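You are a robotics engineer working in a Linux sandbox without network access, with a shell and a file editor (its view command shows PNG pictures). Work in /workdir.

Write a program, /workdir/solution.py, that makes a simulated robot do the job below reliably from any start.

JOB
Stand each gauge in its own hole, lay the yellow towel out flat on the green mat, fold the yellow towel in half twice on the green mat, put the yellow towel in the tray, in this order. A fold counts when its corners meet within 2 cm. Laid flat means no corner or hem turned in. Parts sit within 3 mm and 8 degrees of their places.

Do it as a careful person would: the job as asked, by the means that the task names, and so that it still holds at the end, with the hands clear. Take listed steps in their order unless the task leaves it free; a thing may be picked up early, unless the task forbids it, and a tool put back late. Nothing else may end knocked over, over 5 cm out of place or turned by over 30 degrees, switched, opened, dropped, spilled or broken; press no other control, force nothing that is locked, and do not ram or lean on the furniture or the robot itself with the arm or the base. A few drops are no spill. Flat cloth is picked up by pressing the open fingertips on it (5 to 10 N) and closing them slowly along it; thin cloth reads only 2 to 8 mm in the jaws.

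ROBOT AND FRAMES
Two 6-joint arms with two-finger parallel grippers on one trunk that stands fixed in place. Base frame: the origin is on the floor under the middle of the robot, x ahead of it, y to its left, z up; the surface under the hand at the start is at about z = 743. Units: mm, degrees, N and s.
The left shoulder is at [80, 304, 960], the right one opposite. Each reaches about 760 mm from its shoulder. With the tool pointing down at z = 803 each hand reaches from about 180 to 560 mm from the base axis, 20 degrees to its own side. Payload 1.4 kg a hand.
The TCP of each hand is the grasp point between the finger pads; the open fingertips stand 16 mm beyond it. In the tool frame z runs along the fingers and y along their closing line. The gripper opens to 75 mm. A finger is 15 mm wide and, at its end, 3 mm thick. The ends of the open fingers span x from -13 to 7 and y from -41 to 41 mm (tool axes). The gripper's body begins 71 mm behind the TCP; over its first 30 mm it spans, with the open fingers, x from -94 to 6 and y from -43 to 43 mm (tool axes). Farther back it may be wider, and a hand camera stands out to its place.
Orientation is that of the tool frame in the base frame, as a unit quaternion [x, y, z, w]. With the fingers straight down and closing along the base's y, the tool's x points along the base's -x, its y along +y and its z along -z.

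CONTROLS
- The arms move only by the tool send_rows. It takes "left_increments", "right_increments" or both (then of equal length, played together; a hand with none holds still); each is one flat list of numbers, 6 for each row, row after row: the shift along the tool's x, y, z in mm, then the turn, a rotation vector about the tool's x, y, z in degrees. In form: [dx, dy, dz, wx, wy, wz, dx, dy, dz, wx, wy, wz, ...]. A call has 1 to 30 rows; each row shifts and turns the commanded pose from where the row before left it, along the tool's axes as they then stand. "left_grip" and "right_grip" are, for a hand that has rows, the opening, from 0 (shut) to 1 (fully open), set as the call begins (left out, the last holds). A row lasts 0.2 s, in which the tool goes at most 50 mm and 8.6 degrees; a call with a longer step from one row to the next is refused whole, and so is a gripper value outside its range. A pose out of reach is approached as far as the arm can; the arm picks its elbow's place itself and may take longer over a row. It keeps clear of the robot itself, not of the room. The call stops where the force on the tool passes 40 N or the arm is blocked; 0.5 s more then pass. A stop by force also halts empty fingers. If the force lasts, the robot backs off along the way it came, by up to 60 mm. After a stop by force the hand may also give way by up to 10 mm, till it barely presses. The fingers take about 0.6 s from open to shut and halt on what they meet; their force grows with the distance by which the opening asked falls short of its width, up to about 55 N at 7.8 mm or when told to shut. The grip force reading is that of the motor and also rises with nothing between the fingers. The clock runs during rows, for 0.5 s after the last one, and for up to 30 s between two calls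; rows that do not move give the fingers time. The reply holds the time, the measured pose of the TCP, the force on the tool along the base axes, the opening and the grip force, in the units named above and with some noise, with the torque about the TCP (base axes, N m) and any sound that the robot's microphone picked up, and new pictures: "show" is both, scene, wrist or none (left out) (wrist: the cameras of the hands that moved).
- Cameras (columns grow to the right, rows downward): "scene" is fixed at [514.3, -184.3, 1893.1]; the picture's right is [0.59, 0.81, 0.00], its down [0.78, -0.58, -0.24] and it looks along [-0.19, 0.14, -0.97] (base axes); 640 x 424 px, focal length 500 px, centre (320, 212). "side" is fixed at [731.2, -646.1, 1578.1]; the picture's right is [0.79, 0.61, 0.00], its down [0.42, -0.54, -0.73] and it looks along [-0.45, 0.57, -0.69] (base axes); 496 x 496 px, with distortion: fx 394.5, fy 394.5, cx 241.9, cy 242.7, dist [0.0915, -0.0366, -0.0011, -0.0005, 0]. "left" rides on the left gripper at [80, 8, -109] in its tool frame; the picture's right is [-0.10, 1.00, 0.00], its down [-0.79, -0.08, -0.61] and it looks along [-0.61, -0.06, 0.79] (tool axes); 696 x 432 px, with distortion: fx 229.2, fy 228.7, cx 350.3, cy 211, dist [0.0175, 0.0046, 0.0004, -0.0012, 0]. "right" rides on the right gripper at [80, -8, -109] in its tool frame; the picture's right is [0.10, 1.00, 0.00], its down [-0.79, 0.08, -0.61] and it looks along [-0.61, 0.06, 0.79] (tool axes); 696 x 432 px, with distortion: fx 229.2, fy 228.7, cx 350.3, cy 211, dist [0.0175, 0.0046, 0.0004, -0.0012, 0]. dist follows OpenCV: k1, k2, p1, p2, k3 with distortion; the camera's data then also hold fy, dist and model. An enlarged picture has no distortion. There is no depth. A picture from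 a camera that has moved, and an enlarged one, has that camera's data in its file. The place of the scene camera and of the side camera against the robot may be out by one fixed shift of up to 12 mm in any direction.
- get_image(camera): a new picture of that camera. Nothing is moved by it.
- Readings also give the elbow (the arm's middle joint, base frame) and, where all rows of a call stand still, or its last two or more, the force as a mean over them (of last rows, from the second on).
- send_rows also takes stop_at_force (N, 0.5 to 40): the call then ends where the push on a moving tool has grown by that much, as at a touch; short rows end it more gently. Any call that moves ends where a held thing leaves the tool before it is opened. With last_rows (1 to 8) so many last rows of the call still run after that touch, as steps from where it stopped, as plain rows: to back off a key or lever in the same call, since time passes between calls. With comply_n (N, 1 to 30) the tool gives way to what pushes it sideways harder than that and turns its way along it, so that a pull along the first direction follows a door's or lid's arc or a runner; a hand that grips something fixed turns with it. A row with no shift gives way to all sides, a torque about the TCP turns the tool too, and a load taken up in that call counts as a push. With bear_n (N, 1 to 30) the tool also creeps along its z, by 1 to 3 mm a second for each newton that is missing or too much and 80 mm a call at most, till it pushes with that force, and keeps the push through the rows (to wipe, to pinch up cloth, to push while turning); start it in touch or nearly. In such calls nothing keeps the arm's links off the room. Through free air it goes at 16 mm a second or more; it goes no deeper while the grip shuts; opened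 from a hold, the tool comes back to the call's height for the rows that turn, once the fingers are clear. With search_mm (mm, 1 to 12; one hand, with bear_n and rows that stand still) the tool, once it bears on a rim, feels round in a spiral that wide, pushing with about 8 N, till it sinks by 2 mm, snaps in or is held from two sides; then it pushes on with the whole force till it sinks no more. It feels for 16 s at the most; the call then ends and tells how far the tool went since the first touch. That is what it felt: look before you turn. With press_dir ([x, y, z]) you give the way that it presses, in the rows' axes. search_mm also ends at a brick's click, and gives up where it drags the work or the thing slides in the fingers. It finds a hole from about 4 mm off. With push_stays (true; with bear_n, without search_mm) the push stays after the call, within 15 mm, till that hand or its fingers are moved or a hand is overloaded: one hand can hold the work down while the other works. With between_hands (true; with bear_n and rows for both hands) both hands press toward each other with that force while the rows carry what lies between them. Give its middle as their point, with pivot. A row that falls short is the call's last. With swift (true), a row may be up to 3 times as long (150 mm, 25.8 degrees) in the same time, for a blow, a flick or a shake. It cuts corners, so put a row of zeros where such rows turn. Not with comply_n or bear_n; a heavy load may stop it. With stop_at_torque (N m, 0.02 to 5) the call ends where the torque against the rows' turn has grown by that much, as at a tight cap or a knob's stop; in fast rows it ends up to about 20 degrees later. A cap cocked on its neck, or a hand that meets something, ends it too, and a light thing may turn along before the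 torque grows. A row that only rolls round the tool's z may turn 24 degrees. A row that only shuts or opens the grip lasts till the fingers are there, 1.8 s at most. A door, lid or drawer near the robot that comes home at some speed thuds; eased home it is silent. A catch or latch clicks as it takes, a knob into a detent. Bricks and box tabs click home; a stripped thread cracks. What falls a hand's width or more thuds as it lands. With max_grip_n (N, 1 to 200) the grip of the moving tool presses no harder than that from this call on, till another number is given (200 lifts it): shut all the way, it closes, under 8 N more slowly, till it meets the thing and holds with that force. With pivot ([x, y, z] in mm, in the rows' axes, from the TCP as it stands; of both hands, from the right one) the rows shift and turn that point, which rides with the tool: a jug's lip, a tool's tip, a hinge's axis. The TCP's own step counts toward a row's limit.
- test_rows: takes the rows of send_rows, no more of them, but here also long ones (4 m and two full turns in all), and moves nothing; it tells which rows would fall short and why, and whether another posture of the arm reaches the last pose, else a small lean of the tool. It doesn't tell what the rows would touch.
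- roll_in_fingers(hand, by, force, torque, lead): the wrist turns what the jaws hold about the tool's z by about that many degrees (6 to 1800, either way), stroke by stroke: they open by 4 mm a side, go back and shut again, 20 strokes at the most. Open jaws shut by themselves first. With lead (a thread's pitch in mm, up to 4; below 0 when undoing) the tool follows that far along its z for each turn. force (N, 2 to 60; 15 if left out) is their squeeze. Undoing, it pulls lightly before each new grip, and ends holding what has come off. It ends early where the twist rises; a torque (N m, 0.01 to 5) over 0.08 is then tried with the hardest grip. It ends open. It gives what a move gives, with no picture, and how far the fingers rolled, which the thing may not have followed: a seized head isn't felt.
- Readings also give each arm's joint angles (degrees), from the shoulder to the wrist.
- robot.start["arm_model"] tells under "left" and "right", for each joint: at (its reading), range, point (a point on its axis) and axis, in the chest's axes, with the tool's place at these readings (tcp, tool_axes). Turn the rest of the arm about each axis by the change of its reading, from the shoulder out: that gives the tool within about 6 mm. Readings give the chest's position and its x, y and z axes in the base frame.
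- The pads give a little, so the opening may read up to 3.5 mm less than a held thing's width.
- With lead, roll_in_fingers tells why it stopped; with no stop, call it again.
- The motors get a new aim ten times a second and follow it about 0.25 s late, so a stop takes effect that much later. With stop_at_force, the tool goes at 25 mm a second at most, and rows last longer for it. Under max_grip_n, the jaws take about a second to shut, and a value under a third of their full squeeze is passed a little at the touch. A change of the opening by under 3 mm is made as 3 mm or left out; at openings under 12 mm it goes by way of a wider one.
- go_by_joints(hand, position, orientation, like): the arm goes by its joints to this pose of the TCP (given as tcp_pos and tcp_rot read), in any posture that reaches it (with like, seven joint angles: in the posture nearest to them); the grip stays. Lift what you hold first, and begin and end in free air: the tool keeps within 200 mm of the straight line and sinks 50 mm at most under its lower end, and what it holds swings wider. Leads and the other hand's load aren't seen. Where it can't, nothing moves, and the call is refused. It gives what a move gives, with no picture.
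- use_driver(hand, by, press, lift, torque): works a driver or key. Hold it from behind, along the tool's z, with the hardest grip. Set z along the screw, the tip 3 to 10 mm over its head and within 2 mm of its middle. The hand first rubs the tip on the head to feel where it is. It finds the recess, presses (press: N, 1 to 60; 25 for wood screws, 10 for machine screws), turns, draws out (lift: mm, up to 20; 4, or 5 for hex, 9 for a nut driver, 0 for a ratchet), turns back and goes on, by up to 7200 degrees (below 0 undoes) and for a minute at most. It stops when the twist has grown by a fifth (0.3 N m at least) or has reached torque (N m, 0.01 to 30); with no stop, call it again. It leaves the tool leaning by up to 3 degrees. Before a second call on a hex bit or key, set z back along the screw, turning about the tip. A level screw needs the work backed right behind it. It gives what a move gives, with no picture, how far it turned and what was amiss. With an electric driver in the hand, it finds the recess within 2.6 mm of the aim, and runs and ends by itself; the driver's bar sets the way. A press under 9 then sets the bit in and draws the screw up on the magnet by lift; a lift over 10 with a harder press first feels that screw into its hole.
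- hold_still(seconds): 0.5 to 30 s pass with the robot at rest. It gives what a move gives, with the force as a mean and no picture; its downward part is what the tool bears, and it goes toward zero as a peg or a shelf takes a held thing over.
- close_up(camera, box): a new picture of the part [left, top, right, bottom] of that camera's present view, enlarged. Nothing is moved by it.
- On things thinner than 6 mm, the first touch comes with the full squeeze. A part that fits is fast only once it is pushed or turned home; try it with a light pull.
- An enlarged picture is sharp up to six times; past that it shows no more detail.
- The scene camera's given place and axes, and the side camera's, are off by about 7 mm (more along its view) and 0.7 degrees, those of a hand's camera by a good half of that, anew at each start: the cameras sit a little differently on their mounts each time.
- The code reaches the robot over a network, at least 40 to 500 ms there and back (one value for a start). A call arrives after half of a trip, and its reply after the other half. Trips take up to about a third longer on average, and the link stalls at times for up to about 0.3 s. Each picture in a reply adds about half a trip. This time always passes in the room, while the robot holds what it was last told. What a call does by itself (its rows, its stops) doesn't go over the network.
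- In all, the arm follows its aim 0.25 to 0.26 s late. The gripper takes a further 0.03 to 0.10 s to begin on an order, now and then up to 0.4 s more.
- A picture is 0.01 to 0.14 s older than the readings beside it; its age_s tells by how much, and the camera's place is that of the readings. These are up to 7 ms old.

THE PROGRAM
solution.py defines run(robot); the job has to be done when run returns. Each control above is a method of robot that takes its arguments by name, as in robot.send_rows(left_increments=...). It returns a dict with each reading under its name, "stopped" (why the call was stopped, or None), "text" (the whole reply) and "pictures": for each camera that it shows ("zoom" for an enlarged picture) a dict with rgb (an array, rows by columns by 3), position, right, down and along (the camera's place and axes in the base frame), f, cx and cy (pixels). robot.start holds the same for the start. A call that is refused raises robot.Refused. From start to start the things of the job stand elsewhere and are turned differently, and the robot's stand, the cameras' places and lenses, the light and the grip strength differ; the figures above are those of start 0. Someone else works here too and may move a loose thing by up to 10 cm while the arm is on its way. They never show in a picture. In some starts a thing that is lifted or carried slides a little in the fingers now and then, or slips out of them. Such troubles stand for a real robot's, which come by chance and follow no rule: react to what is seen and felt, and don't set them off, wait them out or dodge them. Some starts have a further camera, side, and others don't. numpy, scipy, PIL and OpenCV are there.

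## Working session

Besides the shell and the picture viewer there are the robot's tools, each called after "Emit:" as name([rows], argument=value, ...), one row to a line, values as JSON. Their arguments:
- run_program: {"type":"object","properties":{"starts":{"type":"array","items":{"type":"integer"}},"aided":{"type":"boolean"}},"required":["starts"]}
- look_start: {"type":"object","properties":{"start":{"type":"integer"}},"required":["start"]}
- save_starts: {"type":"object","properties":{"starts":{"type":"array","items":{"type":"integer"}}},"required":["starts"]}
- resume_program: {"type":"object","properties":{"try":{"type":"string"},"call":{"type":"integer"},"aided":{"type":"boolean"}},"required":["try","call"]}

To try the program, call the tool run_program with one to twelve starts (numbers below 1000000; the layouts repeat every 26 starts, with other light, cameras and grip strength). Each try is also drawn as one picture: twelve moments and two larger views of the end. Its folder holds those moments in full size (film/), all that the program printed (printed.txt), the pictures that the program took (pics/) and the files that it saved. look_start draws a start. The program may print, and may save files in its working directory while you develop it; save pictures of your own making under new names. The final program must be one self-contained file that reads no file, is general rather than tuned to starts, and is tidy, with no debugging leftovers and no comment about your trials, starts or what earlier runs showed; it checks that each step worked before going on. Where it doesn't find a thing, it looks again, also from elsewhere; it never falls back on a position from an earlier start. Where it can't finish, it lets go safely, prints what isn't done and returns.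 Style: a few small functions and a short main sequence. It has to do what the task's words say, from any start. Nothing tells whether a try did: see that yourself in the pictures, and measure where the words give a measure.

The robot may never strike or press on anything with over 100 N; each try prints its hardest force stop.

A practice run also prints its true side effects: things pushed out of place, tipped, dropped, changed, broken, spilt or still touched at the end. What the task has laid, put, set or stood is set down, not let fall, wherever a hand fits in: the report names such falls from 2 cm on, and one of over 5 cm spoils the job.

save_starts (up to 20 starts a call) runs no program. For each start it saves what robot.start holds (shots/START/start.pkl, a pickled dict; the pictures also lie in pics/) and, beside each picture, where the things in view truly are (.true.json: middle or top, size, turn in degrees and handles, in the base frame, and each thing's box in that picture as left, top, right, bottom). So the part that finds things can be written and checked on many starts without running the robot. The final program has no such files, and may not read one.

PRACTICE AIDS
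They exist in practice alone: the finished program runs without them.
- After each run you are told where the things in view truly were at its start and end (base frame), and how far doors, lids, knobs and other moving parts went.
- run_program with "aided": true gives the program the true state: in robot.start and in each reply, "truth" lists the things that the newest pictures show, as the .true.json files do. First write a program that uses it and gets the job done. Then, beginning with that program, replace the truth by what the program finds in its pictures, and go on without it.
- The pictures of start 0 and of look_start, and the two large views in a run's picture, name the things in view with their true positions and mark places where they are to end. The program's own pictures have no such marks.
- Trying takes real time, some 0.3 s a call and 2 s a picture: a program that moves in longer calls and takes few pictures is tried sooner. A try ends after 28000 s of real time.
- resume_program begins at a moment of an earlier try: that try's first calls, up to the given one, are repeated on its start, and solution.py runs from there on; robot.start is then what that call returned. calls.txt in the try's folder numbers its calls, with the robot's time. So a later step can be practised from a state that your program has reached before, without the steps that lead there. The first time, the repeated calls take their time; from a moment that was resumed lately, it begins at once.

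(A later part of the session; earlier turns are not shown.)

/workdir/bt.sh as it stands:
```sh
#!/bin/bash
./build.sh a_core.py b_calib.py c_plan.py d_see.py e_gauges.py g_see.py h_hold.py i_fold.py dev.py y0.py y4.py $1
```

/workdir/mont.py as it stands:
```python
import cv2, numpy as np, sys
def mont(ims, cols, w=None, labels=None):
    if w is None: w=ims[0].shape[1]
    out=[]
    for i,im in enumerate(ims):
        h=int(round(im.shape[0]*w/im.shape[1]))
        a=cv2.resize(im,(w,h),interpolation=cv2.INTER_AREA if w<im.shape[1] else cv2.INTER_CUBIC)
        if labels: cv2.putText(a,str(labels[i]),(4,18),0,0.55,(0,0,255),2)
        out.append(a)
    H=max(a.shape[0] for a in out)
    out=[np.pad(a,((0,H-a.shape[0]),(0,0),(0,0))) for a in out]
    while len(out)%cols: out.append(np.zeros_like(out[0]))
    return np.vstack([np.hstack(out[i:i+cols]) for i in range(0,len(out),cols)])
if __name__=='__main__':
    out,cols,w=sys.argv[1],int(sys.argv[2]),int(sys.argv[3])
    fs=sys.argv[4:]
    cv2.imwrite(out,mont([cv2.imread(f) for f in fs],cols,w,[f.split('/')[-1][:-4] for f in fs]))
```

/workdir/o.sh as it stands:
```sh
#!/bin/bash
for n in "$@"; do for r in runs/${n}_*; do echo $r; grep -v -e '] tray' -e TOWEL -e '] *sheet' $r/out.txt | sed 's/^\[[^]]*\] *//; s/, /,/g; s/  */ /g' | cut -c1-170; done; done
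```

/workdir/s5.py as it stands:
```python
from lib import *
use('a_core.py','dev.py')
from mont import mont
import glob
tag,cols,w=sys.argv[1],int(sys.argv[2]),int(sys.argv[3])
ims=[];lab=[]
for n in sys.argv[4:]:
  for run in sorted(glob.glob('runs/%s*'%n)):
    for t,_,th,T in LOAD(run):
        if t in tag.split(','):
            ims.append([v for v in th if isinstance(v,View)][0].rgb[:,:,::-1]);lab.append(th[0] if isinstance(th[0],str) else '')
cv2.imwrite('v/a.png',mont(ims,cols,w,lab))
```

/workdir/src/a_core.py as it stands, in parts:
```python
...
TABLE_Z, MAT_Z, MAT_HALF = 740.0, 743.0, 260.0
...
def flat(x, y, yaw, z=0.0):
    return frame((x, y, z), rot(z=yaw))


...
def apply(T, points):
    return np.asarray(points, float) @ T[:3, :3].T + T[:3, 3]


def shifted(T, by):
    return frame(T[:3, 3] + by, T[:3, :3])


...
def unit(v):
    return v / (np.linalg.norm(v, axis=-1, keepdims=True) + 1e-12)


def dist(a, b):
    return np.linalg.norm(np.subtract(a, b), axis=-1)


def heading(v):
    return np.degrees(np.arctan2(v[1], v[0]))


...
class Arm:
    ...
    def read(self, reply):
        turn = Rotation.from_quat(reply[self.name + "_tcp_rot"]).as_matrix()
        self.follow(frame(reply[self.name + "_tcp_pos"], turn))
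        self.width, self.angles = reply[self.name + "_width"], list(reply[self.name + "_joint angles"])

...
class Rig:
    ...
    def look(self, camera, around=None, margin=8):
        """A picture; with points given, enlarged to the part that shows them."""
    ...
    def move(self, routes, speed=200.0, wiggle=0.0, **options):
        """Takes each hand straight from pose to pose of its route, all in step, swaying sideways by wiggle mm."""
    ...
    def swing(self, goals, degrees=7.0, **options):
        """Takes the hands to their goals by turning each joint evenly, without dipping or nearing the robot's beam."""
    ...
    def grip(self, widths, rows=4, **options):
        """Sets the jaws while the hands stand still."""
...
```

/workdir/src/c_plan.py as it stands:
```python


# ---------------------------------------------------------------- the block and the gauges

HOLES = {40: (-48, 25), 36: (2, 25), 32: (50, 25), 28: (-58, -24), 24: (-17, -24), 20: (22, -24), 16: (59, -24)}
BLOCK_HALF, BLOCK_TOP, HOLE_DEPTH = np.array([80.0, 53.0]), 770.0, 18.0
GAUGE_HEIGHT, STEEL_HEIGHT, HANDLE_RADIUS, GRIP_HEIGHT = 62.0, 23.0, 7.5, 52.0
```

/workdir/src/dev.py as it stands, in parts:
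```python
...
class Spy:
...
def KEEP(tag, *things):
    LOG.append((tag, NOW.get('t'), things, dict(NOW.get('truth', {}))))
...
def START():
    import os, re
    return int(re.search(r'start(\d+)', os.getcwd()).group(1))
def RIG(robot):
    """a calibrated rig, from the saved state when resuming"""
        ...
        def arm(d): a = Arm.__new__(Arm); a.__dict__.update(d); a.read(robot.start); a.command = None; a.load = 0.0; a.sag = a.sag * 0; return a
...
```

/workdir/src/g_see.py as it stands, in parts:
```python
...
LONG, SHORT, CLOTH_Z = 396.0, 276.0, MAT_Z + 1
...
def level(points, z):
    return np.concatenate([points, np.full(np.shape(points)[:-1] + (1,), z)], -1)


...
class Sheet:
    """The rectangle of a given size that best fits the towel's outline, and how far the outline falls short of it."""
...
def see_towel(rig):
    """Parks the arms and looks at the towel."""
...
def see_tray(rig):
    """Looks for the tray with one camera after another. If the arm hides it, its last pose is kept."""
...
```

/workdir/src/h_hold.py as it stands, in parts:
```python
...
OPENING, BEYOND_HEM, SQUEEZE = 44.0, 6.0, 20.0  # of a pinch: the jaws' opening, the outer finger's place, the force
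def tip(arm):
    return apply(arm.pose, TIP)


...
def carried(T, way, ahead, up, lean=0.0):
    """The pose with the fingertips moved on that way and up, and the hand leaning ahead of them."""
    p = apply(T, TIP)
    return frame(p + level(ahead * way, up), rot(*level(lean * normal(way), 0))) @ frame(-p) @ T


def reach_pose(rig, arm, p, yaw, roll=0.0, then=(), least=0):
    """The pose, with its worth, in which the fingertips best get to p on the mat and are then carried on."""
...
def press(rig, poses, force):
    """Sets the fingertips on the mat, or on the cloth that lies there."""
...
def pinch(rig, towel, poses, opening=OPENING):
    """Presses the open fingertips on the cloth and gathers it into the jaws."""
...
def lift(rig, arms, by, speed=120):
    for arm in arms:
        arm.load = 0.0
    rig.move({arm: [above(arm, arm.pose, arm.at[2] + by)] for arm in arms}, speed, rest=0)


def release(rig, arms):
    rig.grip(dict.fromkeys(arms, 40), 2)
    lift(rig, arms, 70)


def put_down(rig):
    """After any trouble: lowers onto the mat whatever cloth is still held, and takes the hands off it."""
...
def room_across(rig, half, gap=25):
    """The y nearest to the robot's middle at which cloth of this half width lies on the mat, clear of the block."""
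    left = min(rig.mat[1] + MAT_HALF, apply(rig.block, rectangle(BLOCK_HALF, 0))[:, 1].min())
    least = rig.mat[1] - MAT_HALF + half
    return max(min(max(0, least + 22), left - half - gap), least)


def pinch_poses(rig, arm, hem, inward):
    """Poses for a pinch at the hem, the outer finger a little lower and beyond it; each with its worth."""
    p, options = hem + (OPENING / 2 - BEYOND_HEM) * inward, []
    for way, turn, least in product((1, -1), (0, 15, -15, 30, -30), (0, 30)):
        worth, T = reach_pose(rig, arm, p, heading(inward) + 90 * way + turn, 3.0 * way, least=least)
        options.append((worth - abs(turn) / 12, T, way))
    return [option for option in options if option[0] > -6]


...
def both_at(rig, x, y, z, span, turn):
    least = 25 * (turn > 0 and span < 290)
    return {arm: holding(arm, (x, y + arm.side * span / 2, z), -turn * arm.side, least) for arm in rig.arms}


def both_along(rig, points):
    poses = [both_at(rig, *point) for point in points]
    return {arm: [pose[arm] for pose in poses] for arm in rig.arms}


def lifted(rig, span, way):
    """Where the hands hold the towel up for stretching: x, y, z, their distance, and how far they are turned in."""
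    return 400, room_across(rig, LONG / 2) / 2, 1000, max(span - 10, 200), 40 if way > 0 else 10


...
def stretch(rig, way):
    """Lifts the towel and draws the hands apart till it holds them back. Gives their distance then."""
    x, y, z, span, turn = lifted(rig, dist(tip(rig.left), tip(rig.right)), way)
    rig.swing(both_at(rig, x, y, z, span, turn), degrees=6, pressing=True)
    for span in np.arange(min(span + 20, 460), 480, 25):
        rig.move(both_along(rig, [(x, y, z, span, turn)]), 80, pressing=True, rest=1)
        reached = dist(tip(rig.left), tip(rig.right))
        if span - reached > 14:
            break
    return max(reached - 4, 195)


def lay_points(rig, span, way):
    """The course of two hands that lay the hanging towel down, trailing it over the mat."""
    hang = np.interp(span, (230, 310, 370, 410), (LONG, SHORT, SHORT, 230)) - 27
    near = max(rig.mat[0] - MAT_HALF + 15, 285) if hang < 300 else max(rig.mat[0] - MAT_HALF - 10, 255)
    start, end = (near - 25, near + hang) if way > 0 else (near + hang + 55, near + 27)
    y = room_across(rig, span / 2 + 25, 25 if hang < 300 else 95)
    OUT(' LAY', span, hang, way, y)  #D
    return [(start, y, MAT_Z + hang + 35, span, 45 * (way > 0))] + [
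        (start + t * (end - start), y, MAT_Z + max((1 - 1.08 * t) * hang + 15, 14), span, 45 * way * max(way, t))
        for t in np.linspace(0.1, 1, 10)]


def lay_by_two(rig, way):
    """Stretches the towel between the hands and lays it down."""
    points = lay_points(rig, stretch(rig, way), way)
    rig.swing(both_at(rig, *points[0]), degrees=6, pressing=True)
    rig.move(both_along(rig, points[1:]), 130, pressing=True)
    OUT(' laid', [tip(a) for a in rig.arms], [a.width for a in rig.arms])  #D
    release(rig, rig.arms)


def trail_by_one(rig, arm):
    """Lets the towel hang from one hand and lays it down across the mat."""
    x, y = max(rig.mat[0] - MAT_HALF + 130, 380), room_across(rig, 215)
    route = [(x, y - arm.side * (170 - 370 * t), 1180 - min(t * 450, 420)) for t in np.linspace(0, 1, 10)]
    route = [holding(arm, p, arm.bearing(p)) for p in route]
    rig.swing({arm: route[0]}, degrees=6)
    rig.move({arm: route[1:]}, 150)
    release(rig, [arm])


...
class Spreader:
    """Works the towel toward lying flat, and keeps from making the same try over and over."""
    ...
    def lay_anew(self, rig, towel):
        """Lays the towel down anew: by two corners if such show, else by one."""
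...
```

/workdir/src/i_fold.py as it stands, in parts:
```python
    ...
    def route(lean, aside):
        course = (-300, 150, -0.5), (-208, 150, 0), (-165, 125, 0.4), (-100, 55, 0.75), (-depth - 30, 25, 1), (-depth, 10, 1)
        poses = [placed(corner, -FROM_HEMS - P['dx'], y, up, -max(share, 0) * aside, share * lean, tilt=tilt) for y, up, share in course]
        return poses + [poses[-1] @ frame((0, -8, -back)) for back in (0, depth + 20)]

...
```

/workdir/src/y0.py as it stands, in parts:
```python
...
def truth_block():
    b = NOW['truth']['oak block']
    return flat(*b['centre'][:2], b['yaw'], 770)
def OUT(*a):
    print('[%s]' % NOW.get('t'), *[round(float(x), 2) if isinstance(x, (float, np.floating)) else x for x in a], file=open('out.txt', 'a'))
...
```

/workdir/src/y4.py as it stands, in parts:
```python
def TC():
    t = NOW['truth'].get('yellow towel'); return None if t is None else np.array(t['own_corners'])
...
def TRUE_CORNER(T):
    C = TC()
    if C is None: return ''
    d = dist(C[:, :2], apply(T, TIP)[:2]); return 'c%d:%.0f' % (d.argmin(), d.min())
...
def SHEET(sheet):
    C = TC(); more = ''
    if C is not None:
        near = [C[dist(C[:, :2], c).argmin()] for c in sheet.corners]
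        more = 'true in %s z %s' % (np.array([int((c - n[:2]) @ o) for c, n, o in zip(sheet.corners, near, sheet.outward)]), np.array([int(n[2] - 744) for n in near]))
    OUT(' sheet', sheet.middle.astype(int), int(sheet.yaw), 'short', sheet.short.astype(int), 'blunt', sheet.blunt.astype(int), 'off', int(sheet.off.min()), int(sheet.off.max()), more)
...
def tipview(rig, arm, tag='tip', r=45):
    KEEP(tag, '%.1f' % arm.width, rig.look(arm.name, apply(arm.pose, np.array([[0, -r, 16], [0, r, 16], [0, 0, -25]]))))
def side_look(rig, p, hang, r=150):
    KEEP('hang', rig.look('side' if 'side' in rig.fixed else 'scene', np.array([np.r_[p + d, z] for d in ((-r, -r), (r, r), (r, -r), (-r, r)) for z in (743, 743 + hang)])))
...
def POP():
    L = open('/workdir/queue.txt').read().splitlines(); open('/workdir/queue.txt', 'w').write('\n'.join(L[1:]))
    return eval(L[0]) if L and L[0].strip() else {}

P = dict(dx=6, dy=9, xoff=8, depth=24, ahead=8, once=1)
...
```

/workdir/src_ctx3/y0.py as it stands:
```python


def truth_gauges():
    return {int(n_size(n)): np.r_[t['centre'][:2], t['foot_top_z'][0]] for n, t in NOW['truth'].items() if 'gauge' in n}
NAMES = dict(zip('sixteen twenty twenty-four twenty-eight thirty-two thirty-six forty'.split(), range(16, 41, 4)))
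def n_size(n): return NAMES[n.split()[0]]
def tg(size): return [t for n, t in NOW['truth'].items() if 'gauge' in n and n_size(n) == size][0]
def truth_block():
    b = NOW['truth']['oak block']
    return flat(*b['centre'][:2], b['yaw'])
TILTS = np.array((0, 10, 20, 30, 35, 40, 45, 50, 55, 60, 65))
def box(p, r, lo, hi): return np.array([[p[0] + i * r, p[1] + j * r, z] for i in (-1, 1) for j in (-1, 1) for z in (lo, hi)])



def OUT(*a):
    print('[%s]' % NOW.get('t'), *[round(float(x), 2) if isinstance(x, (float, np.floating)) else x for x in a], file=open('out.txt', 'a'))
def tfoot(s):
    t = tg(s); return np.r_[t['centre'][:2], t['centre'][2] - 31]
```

View /workdir/v/a.png

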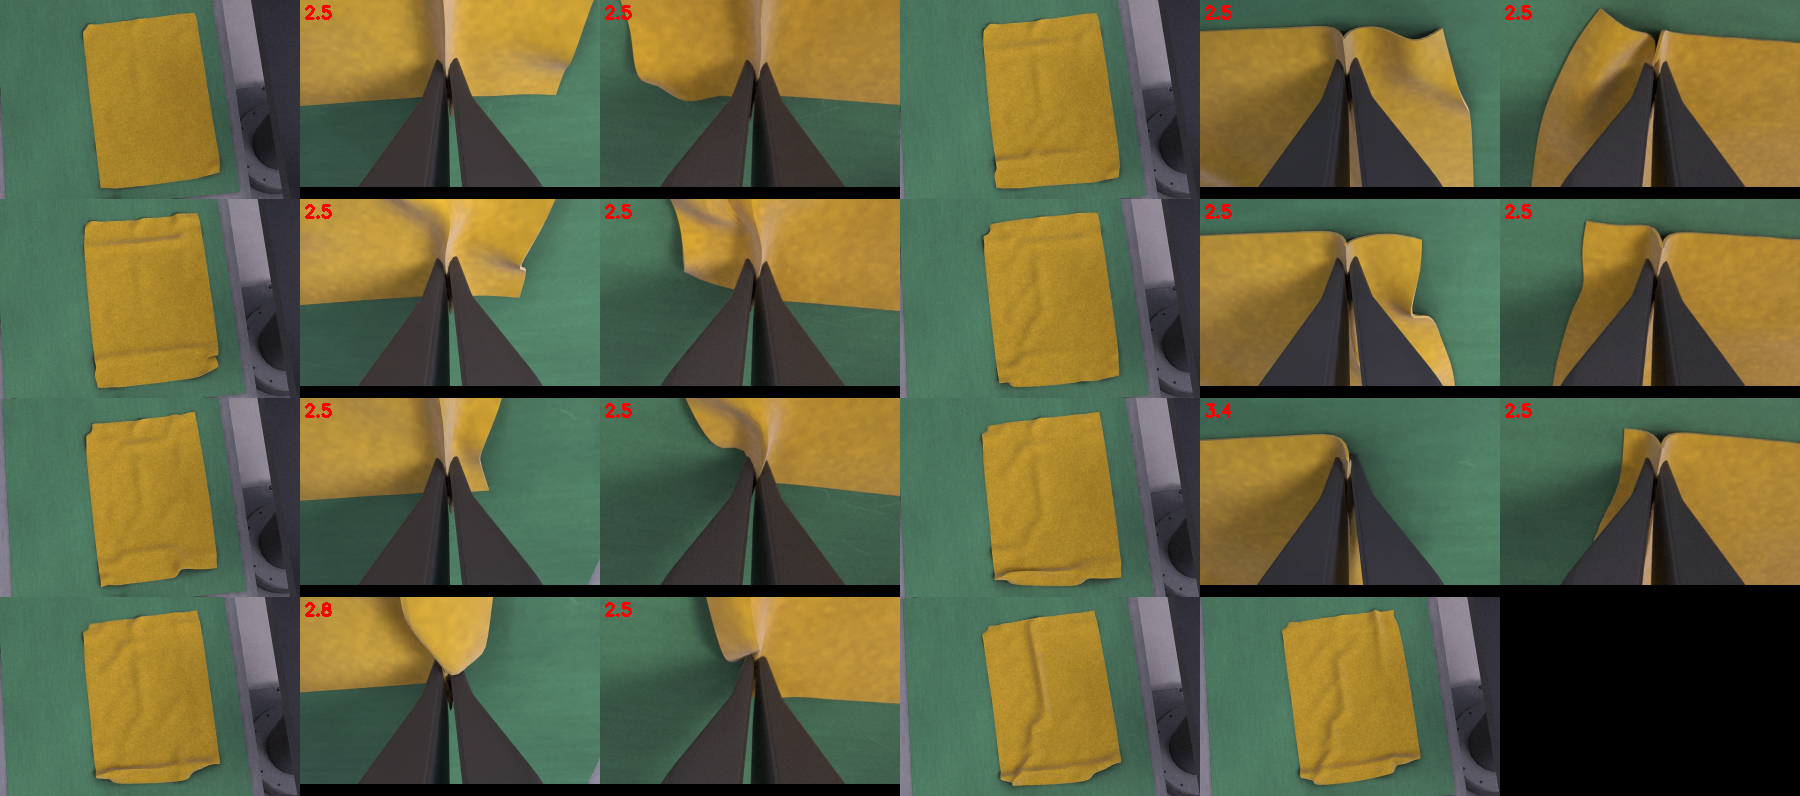

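```bash
cd /workdir && cat > t1.py <<'E'
import re,glob,collections
D=collections.defaultdict(list)
for r in sorted(glob.glob('runs/114_*')+glob.glob('runs/054_*')):
    L=open(r+'/out.txt').read().split('\n'); seq=[]
    for i,l in enumerate(L):
        if 'PAIR' in l or 'ONE [' in l:
            cs=re.findall(r"'c(\d):(\d+)'",l.split('corners')[0]); ws=[]
            for m in L[i+1:i+3]:
                x=re.search(r'pinch \w+ ([\d.]+).*tilt (\d+)',m)
                if x: ws.append((float(x.group(1)),int(x.group(2))))
            for (c,d),(w,t) in zip(cs,ws):
                if int(d)<25: D[c].append(w)
            seq.append('+'.join('c%s(%.0f)'%(c,w[0]) for (c,d),w in zip(cs,ws)))
        elif 'true in' in l:
            x=re.search(r'true in \[([^]]*)\]',l).group(1).split(); seq.append('[%d]'%max(map(int,x)))
        elif 'DONE FLAT' in l: seq.append('FLAT'); break
    s=' '.join(seq); s=re.sub(r'(\[\d+\] )(\[\d+\] )*(\[\d+\])',r'\1\3',s)
    if '114' in r: print(r[9:],s)
for c in sorted(D): print(c,len(D[c]),collections.Counter(('miss' if w<0.6 else 'one' if w<2 else 'two' if w<3.5 else 'mid' if w<10 else 'jam') for w in D[c]))
E
python t1.py
```

```text
start13 c3(2)+c0(11) c2(2)+c1(3) c3(2)+c0(2) [10] FLAT
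start14 c3(2)+c2(3) c0(2)+c1(2) [36] c3(3)+c0(2) [31] c2(2)+c1(2) [27] [27] c3(3)+c0(2) [29] [26] c3(3)+c0(2) [19] [8] c2(2)+c1(2) [49] [37] c2(3)+c1(2)
start15 c0(3) c2(3)+c3(5) c2(3)+c0(2) c2(2)+c3(2) [24] c0(0)+c3(2) [27]  [60] c1(2)+c2(12) [37] c0(2)+c3(3) [45] c1(2)+c2(2) [39] [38] c0(2)+c3(2) [30] [10] FLAT
start16 c3(2)+c1(2) c2(2)+c1(3) c2(2)+c3(3) c2(2)+c1(2) c3(2)+c0(2) [39] [37] c2(2)+c1(3) [40] [37] FLAT
start17 c3(3) c3(2)+c1(2) c2(2)+c1(3) [30] [23] FLAT
start18 c3(2)+c1(8) c2(2)+c1(3) c2(3)+c3(2) c1(3)+c0(2) [24] c1(3)+c2(2) c0(2)+c3(2) [30] [5] FLAT
start19 c3(2)+c2(10) c3(2)+c0(8) c2(2) [7] FLAT
start20 c3(2)+c2(2) [14] c1(2)+c2(2) c0(2)+c3(2) [44] [44] c1(3)+c2(2) [35] [23] c1(6)+c2(2) c0(4)+c2(3) c0(2)+c3(2) [54] [48] c1(3)+c2(2) [44] [42] c0(2)+c3(2) [51] c1(11)+c2(2)
start21 c3(3)+c1(2) c3(2)+c2(2) c3(2)+c2(2) c0(3)+c3(2) c1(2)+c0(2) c2(2)+c3(3) [33] c2(2)+c1(2) c3(3)+c0(2) [38] [35] FLAT
start22 c3(2)+c2(3) c0(2)+c1(2) [36] c3(7)+c0(2) c2(2)+c1(4) [39] c3(5)+c0(2) [29] [25] c3(10)+c0(2) [31] [24] FLAT
start23 c3(2)+c2(2) [31] c1(3) c0(3)+c3(3) [37] [34] c1(3)+c2(2) [31] [29] FLAT
start24 c3(2)+c2(2) [29] c1(21)+c2(2) [14] c1(2)+c2(2) c0(2)+c3(2) [20] [6] FLAT
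0 46 Counter({'two': 29, 'one': 15, 'mid': 1, 'miss': 1})
1 51 Counter({'two': 42, 'jam': 4, 'one': 3, 'mid': 2})
2 70 Counter({'two': 48, 'one': 11, 'jam': 8, 'miss': 2, 'mid': 1})
3 64 Counter({'two': 53, 'jam': 4, 'one': 4, 'mid': 3})
```

```bash
cd /workdir && cat > src/z28.py <<'E'

def damage():
    C = TC(); ideal = np.array([(-135, -195), (135, -195), (135, 195), (-135, 195)], float)
    best = None
    for s in (1, -1):
        I = ideal * (s, 1)
        f = least_squares(lambda x: (apply(flat(*x), level(I, 0))[:, :2] - C[:, :2]).ravel(), np.r_[C[:, :2].mean(0), heading(C[3] - C[0] + C[2] - C[1]) - 90], loss='soft_l1', f_scale=2)
        if best is None or f.cost < best.cost: best = f
    return np.linalg.norm(best.fun.reshape(4, 2), axis=1).astype(int), (C[:, 2] - 744).astype(int)
def main(robot):
    q = POP(); P.update(q); OUT(q)
    rig = RIG(robot); rig.block = truth_block(); rig.tray = None
    see_tray(rig)
    towel = see_towel(rig); OUT('start', damage())
    for s, inset, how in P['lays']:
        sheet = Sheet(towel, (SHORT, LONG)); F = flat(*sheet.middle, sheet.yaw)
        spots = {arm: apply(F, (s * (SHORT / 2 - 17), arm.side * (LONG / 2 - inset), 0))[:2] for arm in rig.arms}
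        poses = {arm: reach_pose(rig, arm, p, sheet.yaw)[1] for arm, p in spots.items()}
        try:
            pinch(rig, None, poses)
            w = [a.width for a in rig.arms], [TRUE_CORNER(T) for T in poses.values()]
            lift(rig, rig.arms, 45, 80)
            span = LONG - 2 * inset - 42 + 30
            rig.swing(both_at(rig, 400, 0, 1000, span, 0), degrees=6, pressing=True)
            got = dist(tip(rig.left), tip(rig.right))
            rig.look('scene'); side_look(rig, np.array([400, 0]), 280, 170)
            hang, near, way = SHORT - 17, 300, s
            start, end = (near - 25, near + hang) if way > 0 else (near + hang + 55, near + 17)
            y = room_across(rig, LONG / 2 + 15)
            points = [(start, y, MAT_Z + hang + 35, span, 0)] + [(start + t * (end - start), y, MAT_Z + max((1 - 1.08 * t) * hang + 15, 10), span, 0) for t in np.linspace(0.1, 1, 10)]
            rig.swing(both_at(rig, *points[0]), degrees=6, pressing=True)
            rig.move(both_along(rig, points[1:]), 130, pressing=True)
            for a in rig.arms: tipview(rig, a, 'hang', 70)
            if how == 'reverse':
                poses = both_at(rig, end, y, MAT_Z, span, 0)
                press(rig, poses, 4.0)
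                rig.grip(dict.fromkeys(poses, OPENING), 3)
                rig.move({arm: [shifted(T, (0, 14 * arm.side, -2))] for arm, T in poses.items()}, 40, pressing=True)
                lift(rig, rig.arms, 60)
            else:
                release(rig, rig.arms)
        except Failed as e:
            OUT('TROUBLE', e); w = None; release(rig, rig.arms)
        towel = see_towel(rig); OUT('RESULT', inset, s, how, w, span, got, damage())
E
./bt.sh z28.py; echo "dict(lays=[(1,60,'reverse'),(-1,60,'plain'),(1,32,'reverse'),(-1,32,'reverse'),(1,32,'plain'),(-1,32,'plain')])" > queue.txt
```

```text
(no output)
```

Emit:
resume_program(try="054_start5", call=67, aided=true)

```text
start 5: the program ran to its end; ended at 337 s after 99 calls; force stops 0; side effects: none; picture: runs/116_start5/film.png
truly, at the start (base frame, mm): oak block middle [611.0, 345.0, 755.0], turned 42.0 degrees; sixteen millimetre gauge middle [448.0, 433.0, 771.0], turned -42.0 degrees; twenty millimetre gauge middle [328.0, 221.0, 771.0], turned 70.0 degrees; twenty-four millimetre gauge middle [300.0, 270.0, 771.0], turned -142.0 degrees; twenty-eight millimetre gauge middle [396.0, 407.0, 771.0], turned -97.0 degrees; thirty-two millimetre gauge middle [401.0, 265.0, 771.0], turned -100.0 degrees; thirty-six millimetre gauge middle [371.0, 339.0, 771.0], turned 86.0 degrees; forty millimetre gauge middle [374.0, 499.0, 771.0], turned -69.0 degrees; yellow towel middle [331.0, -192.0, 763.0], its own corners [[317.0, -240.0, 744.0], [427.0, -219.0, 773.0], [438.0, -172.0, 744.0], [235.0, -97.0, 743.0]], 27% lying open; green mat top [505.0, -50.0, 743.0], turned -90.0 degrees; tray top [420.0, -435.0, 744.0], turned -90.0 degrees; tray middle [420.0, -435.0, 755.0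], turned -90.0 degrees
truly, at the end (base frame, mm): oak block middle [611.0, 345.0, 755.0], turned 42.0 degrees; sixteen millimetre gauge middle [448.0, 433.0, 771.0], turned -42.0 degrees; twenty millimetre gauge middle [328.0, 221.0, 771.0], turned 70.0 degrees; twenty-four millimetre gauge middle [300.0, 270.0, 771.0], turned -142.0 degrees; twenty-eight millimetre gauge middle [396.0, 407.0, 771.0], turned -97.0 degrees; thirty-two millimetre gauge middle [401.0, 265.0, 771.0], turned -100.0 degrees; thirty-six millimetre gauge middle [371.0, 339.0, 771.0], turned 86.0 degrees; forty millimetre gauge middle [374.0, 499.0, 771.0], turned -69.0 degrees; yellow towel middle [438.0, -31.0, 748.0], its own corners [[316.0, -183.0, 744.0], [560.0, -186.0, 744.0], [544.0, 167.0, 744.0], [343.0, 134.0, 744.0]], 86% lying open; green mat top [505.0, -50.0, 743.0], turned -90.0 degrees; tray top [420.0, -435.0, 744.0], turned -90.0 degrees; tray middle [420.0, -435.0, 755.0], turned -90.0 degrees
real 338 cpu 3
```

```bash
cd /workdir && ./o.sh 116 | grep -v pinch | sed 's/array//g'; python s5.py hang,towel 8 240 116
```

```text
runs/116_start5
{'lays': [(1,60,'reverse'),(-1,60,'plain'),(1,32,'reverse'),(-1,32,'reverse'),(1,32,'plain'),(-1,32,'plain')]}
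start (([0,1,4,1]),([0,0,3,0]))
RESULT 60 1 reverse ([2.0,2.6],['c2:32','c1:31']) 264.0 255.95 (([30,99, 2, 2]),([0,0,0,0]))
RESULT 60 -1 plain ([9.9,2.6],['c3:38','c0:35']) 264.0 266.22 (([21,34,65,77]),([1,0,0,0]))
TROUBLE the fingers missed the towel
RESULT 32 1 reverse None 264.0 266.22 (([23,28,67,84]),([0,0,0,0]))
TROUBLE the fingers missed the towel
RESULT 32 -1 reverse None 264.0 266.22 (([19,29,64,71]),([0,0,0,0]))
TROUBLE the fingers missed the towel
RESULT 32 1 plain None 264.0 266.22 (([17,37,60,69]),([3,0,0,0]))
TROUBLE the fingers missed the towel
RESULT 32 -1 plain None 264.0 266.22 (([21,31,64,67]),([0,0,0,0]))
```

View /workdir/v/a.png

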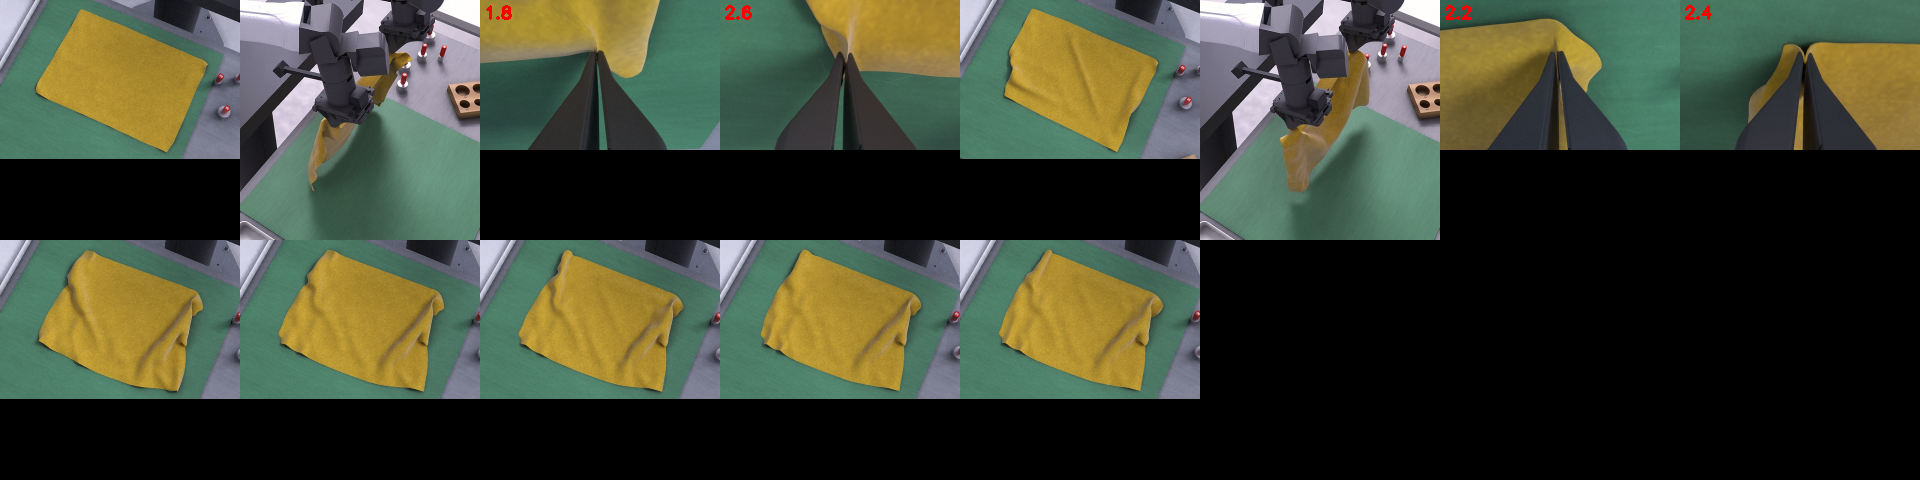

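```bash
cd /workdir && echo "dict(lays=[(1,32,'reverse'),(-1,32,'reverse'),(1,32,'plain'),(-1,32,'plain')])" > queue.txt
```

```text
(no output)
```

Emit:
resume_program(try="054_start5", call=67, aided=true)

```text
start 5: the program ran to its end; ended at 324 s after 96 calls; force stops 0; side effects: none; picture: runs/117_start5/film.png
truly, at the start (base frame, mm): oak block middle [611.0, 345.0, 755.0], turned 42.0 degrees; sixteen millimetre gauge middle [448.0, 433.0, 771.0], turned -42.0 degrees; twenty millimetre gauge middle [328.0, 221.0, 771.0], turned 70.0 degrees; twenty-four millimetre gauge middle [300.0, 270.0, 771.0], turned -142.0 degrees; twenty-eight millimetre gauge middle [396.0, 407.0, 771.0], turned -97.0 degrees; thirty-two millimetre gauge middle [401.0, 265.0, 771.0], turned -100.0 degrees; thirty-six millimetre gauge middle [371.0, 339.0, 771.0], turned 86.0 degrees; forty millimetre gauge middle [374.0, 499.0, 771.0], turned -69.0 degrees; yellow towel middle [331.0, -192.0, 763.0], its own corners [[317.0, -240.0, 744.0], [427.0, -219.0, 773.0], [438.0, -172.0, 744.0], [235.0, -97.0, 743.0]], 27% lying open; green mat top [505.0, -50.0, 743.0], turned -90.0 degrees; tray top [420.0, -435.0, 744.0], turned -90.0 degrees; tray middle [420.0, -435.0, 755.0], turned -90.0 degrees
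truly, at the end (base frame, mm): oak block middle [611.0, 345.0, 755.0], turned 42.0 degrees; sixteen millimetre gauge middle [448.0, 433.0, 771.0], turned -42.0 degrees; twenty millimetre gauge middle [328.0, 221.0, 771.0], turned 70.0 degrees; twenty-four millimetre gauge middle [300.0, 270.0, 771.0], turned -142.0 degrees; twenty-eight millimetre gauge middle [396.0, 407.0, 771.0], turned -97.0 degrees; thirty-two millimetre gauge middle [401.0, 265.0, 771.0], turned -100.0 degrees; thirty-six millimetre gauge middle [371.0, 339.0, 771.0], turned 86.0 degrees; forty millimetre gauge middle [374.0, 499.0, 771.0], turned -69.0 degrees; yellow towel middle [434.0, -24.0, 746.0], its own corners [[340.0, -214.0, 744.0], [559.0, -193.0, 744.0], [550.0, 148.0, 744.0], [336.0, 146.0, 744.0]], 85% lying open; green mat top [505.0, -50.0, 743.0], turned -90.0 degrees; tray top [420.0, -435.0, 744.0], turned -90.0 degrees; tray middle [420.0, -435.0, 755.0], turned -90.0 degrees
real 375 cpu 3
```

```bash
cd /workdir && ./o.sh 117 | grep -v pinch | sed 's/array//g'; python s5.py hang,towel 4 400 117
```

```text
runs/117_start5
{'lays': [(1,32,'reverse'),(-1,32,'reverse'),(1,32,'plain'),(-1,32,'plain')]}
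start (([0,1,4,1]),([0,0,3,0]))
RESULT 32 1 reverse ([2.6,2.6],['c2:17','c1:17']) 320.0 307.31 (([16, 6, 7, 4]),([0,0,0,0]))
RESULT 32 -1 reverse ([2.4,13.0],['c3:9','c0:12']) 320.0 322.19 (([ 7,20, 6,30]),([0,0,0,0]))
RESULT 32 1 plain ([2.4,2.6],['c2:9','c1:12']) 320.0 307.83 (([ 4,50,53,33]),([0,3,0,1]))
RESULT 32 -1 plain ([2.4,2.9],['c3:3','c0:25']) 320.0 306.96 (([21,47,40,52]),([0,0,0,0]))
```

View /workdir/v/a.png

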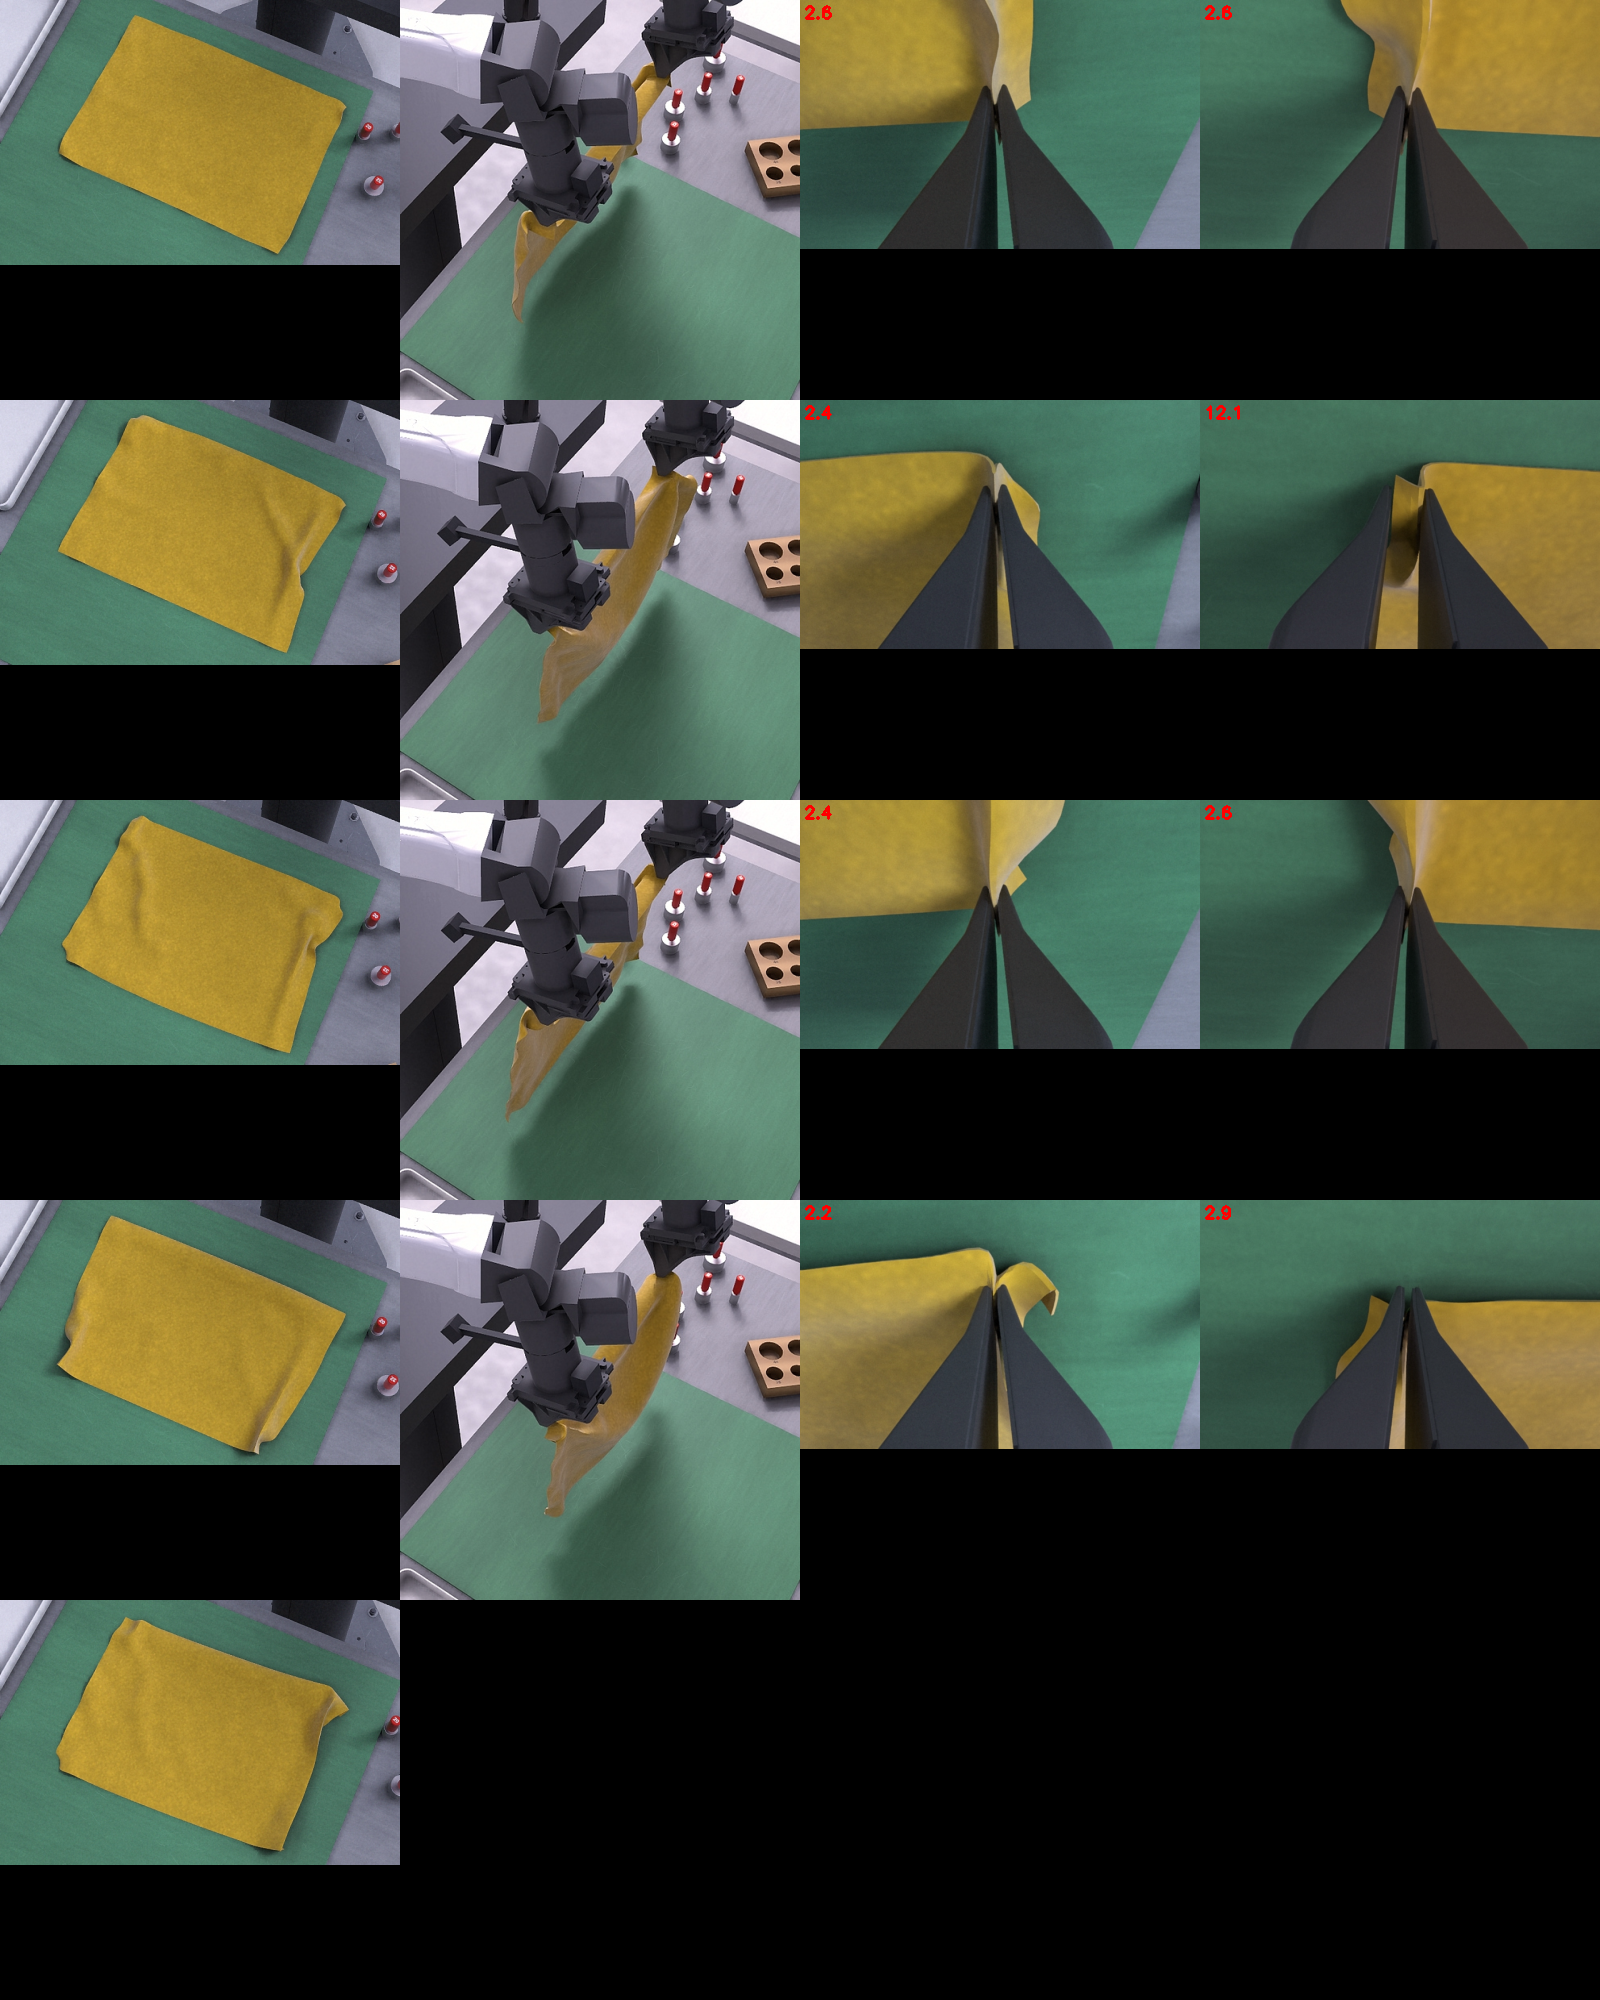

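```bash
cd /workdir && cp src/h_hold.py src/h_hold_ctx13.txt && python - <<'E'
s=open('src/h_hold.py').read()
s=s.replace("""    OUT(' laid', [tip(a) for a in rig.arms], [a.width for a in rig.arms])  #D
    release(rig, rig.arms)
""","""    OUT(' laid', [tip(a) for a in rig.arms], [a.width for a in rig.arms])  #D
    spread_corners(rig, {arm: unit(np.array([way, arm.side])) for arm in rig.arms})
""")
s=s.replace('''def lay_by_two(rig, way):''','''def spread_corners(rig, outward):
    """Lets go of the corners with the outer finger on them, so that it draws out the pleat which the pinch has made."""
    poses = {arm: carried(arm.pose, way, 0, MAT_Z - tip(arm)[2], 5) for arm, way in outward.items()}
    press(rig, poses, 4.0)
    rig.move({arm: [carried(T, outward[arm], 24, -1)] for arm, T in poses.items()}, 50, pressing=True,
             grips=dict.fromkeys(poses, OPENING))
    lift(rig, poses, 60)
    for arm in poses: HELD(rig, arm)  #D


def lay_by_two(rig, way):''')
s=s.replace("(OPENING / 2 - BEYOND_HEM) * inward","(OPENING / 2 - P['beyond']) * inward")
s=s.replace("np.interp(span, (230, 310, 370, 410), (LONG, SHORT, SHORT, 230)) - 27","np.interp(span, np.add((230, 310, 370, 410), P['less']), (LONG, SHORT, SHORT, 230)) - 27 + P['less'] / 2")
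s=s.replace("span / 2 + 25,","span / 2 + 25 - P['less'] / 2,")
s=s.replace("max(span - 10, 200), 40","max(span - 10, 180), 40").replace("max(reached - 4, 195)","max(reached - 4, 175)")
s=s.replace("""    rig.move(route[1:]""","XX")
s=s.replace("""    rig.move({arm: route[1:]}, 150)
    release(rig, [arm])""","""    rig.move({arm: route[1:]}, 150)
    release(rig, [arm])""")
open('src/h_hold.py','w').write(s)
s=open('src/y4.py').read()
s+='''
def HELD(rig, arm):
    if TC() is None: return
    p = tip(arm); v = rig.look(arm.name, np.array([np.r_[p[:2] + d, 744] for d in ((-55, -55), (55, 55), (55, -55), (-55, 55))]))
    C = TC(); k = dist(C[:, :2], p[:2]).argmin()
    KEEP('held', 'c%d z%d' % (k, C[k, 2] - 744), v, C[k])
'''
open('src/y4.py','w').write(s)
E
cat > src/z29.py <<'E'

def main(robot):
    P['beyond'] = (-6, -13, -20)[START() % 3]; P['less'] = (-12, -35, -50)[START() % 3]; OUT(P)
    rig = RIG(robot); rig.block = truth_block(); rig.tray = None
    see_tray(rig); sp = Spreader()
    for k in range(5):
        towel = see_towel(rig)
        if towel.open > 0.9: SHEET(Sheet(towel, (SHORT, LONG)))
        if k == 4: break
        try: sp.lay_anew(rig, towel)
        except Failed as e: OUT('TROUBLE', str(e)[:60]); put_down(rig)
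E
./bt.sh z29.py
```

```text
(no output)
```

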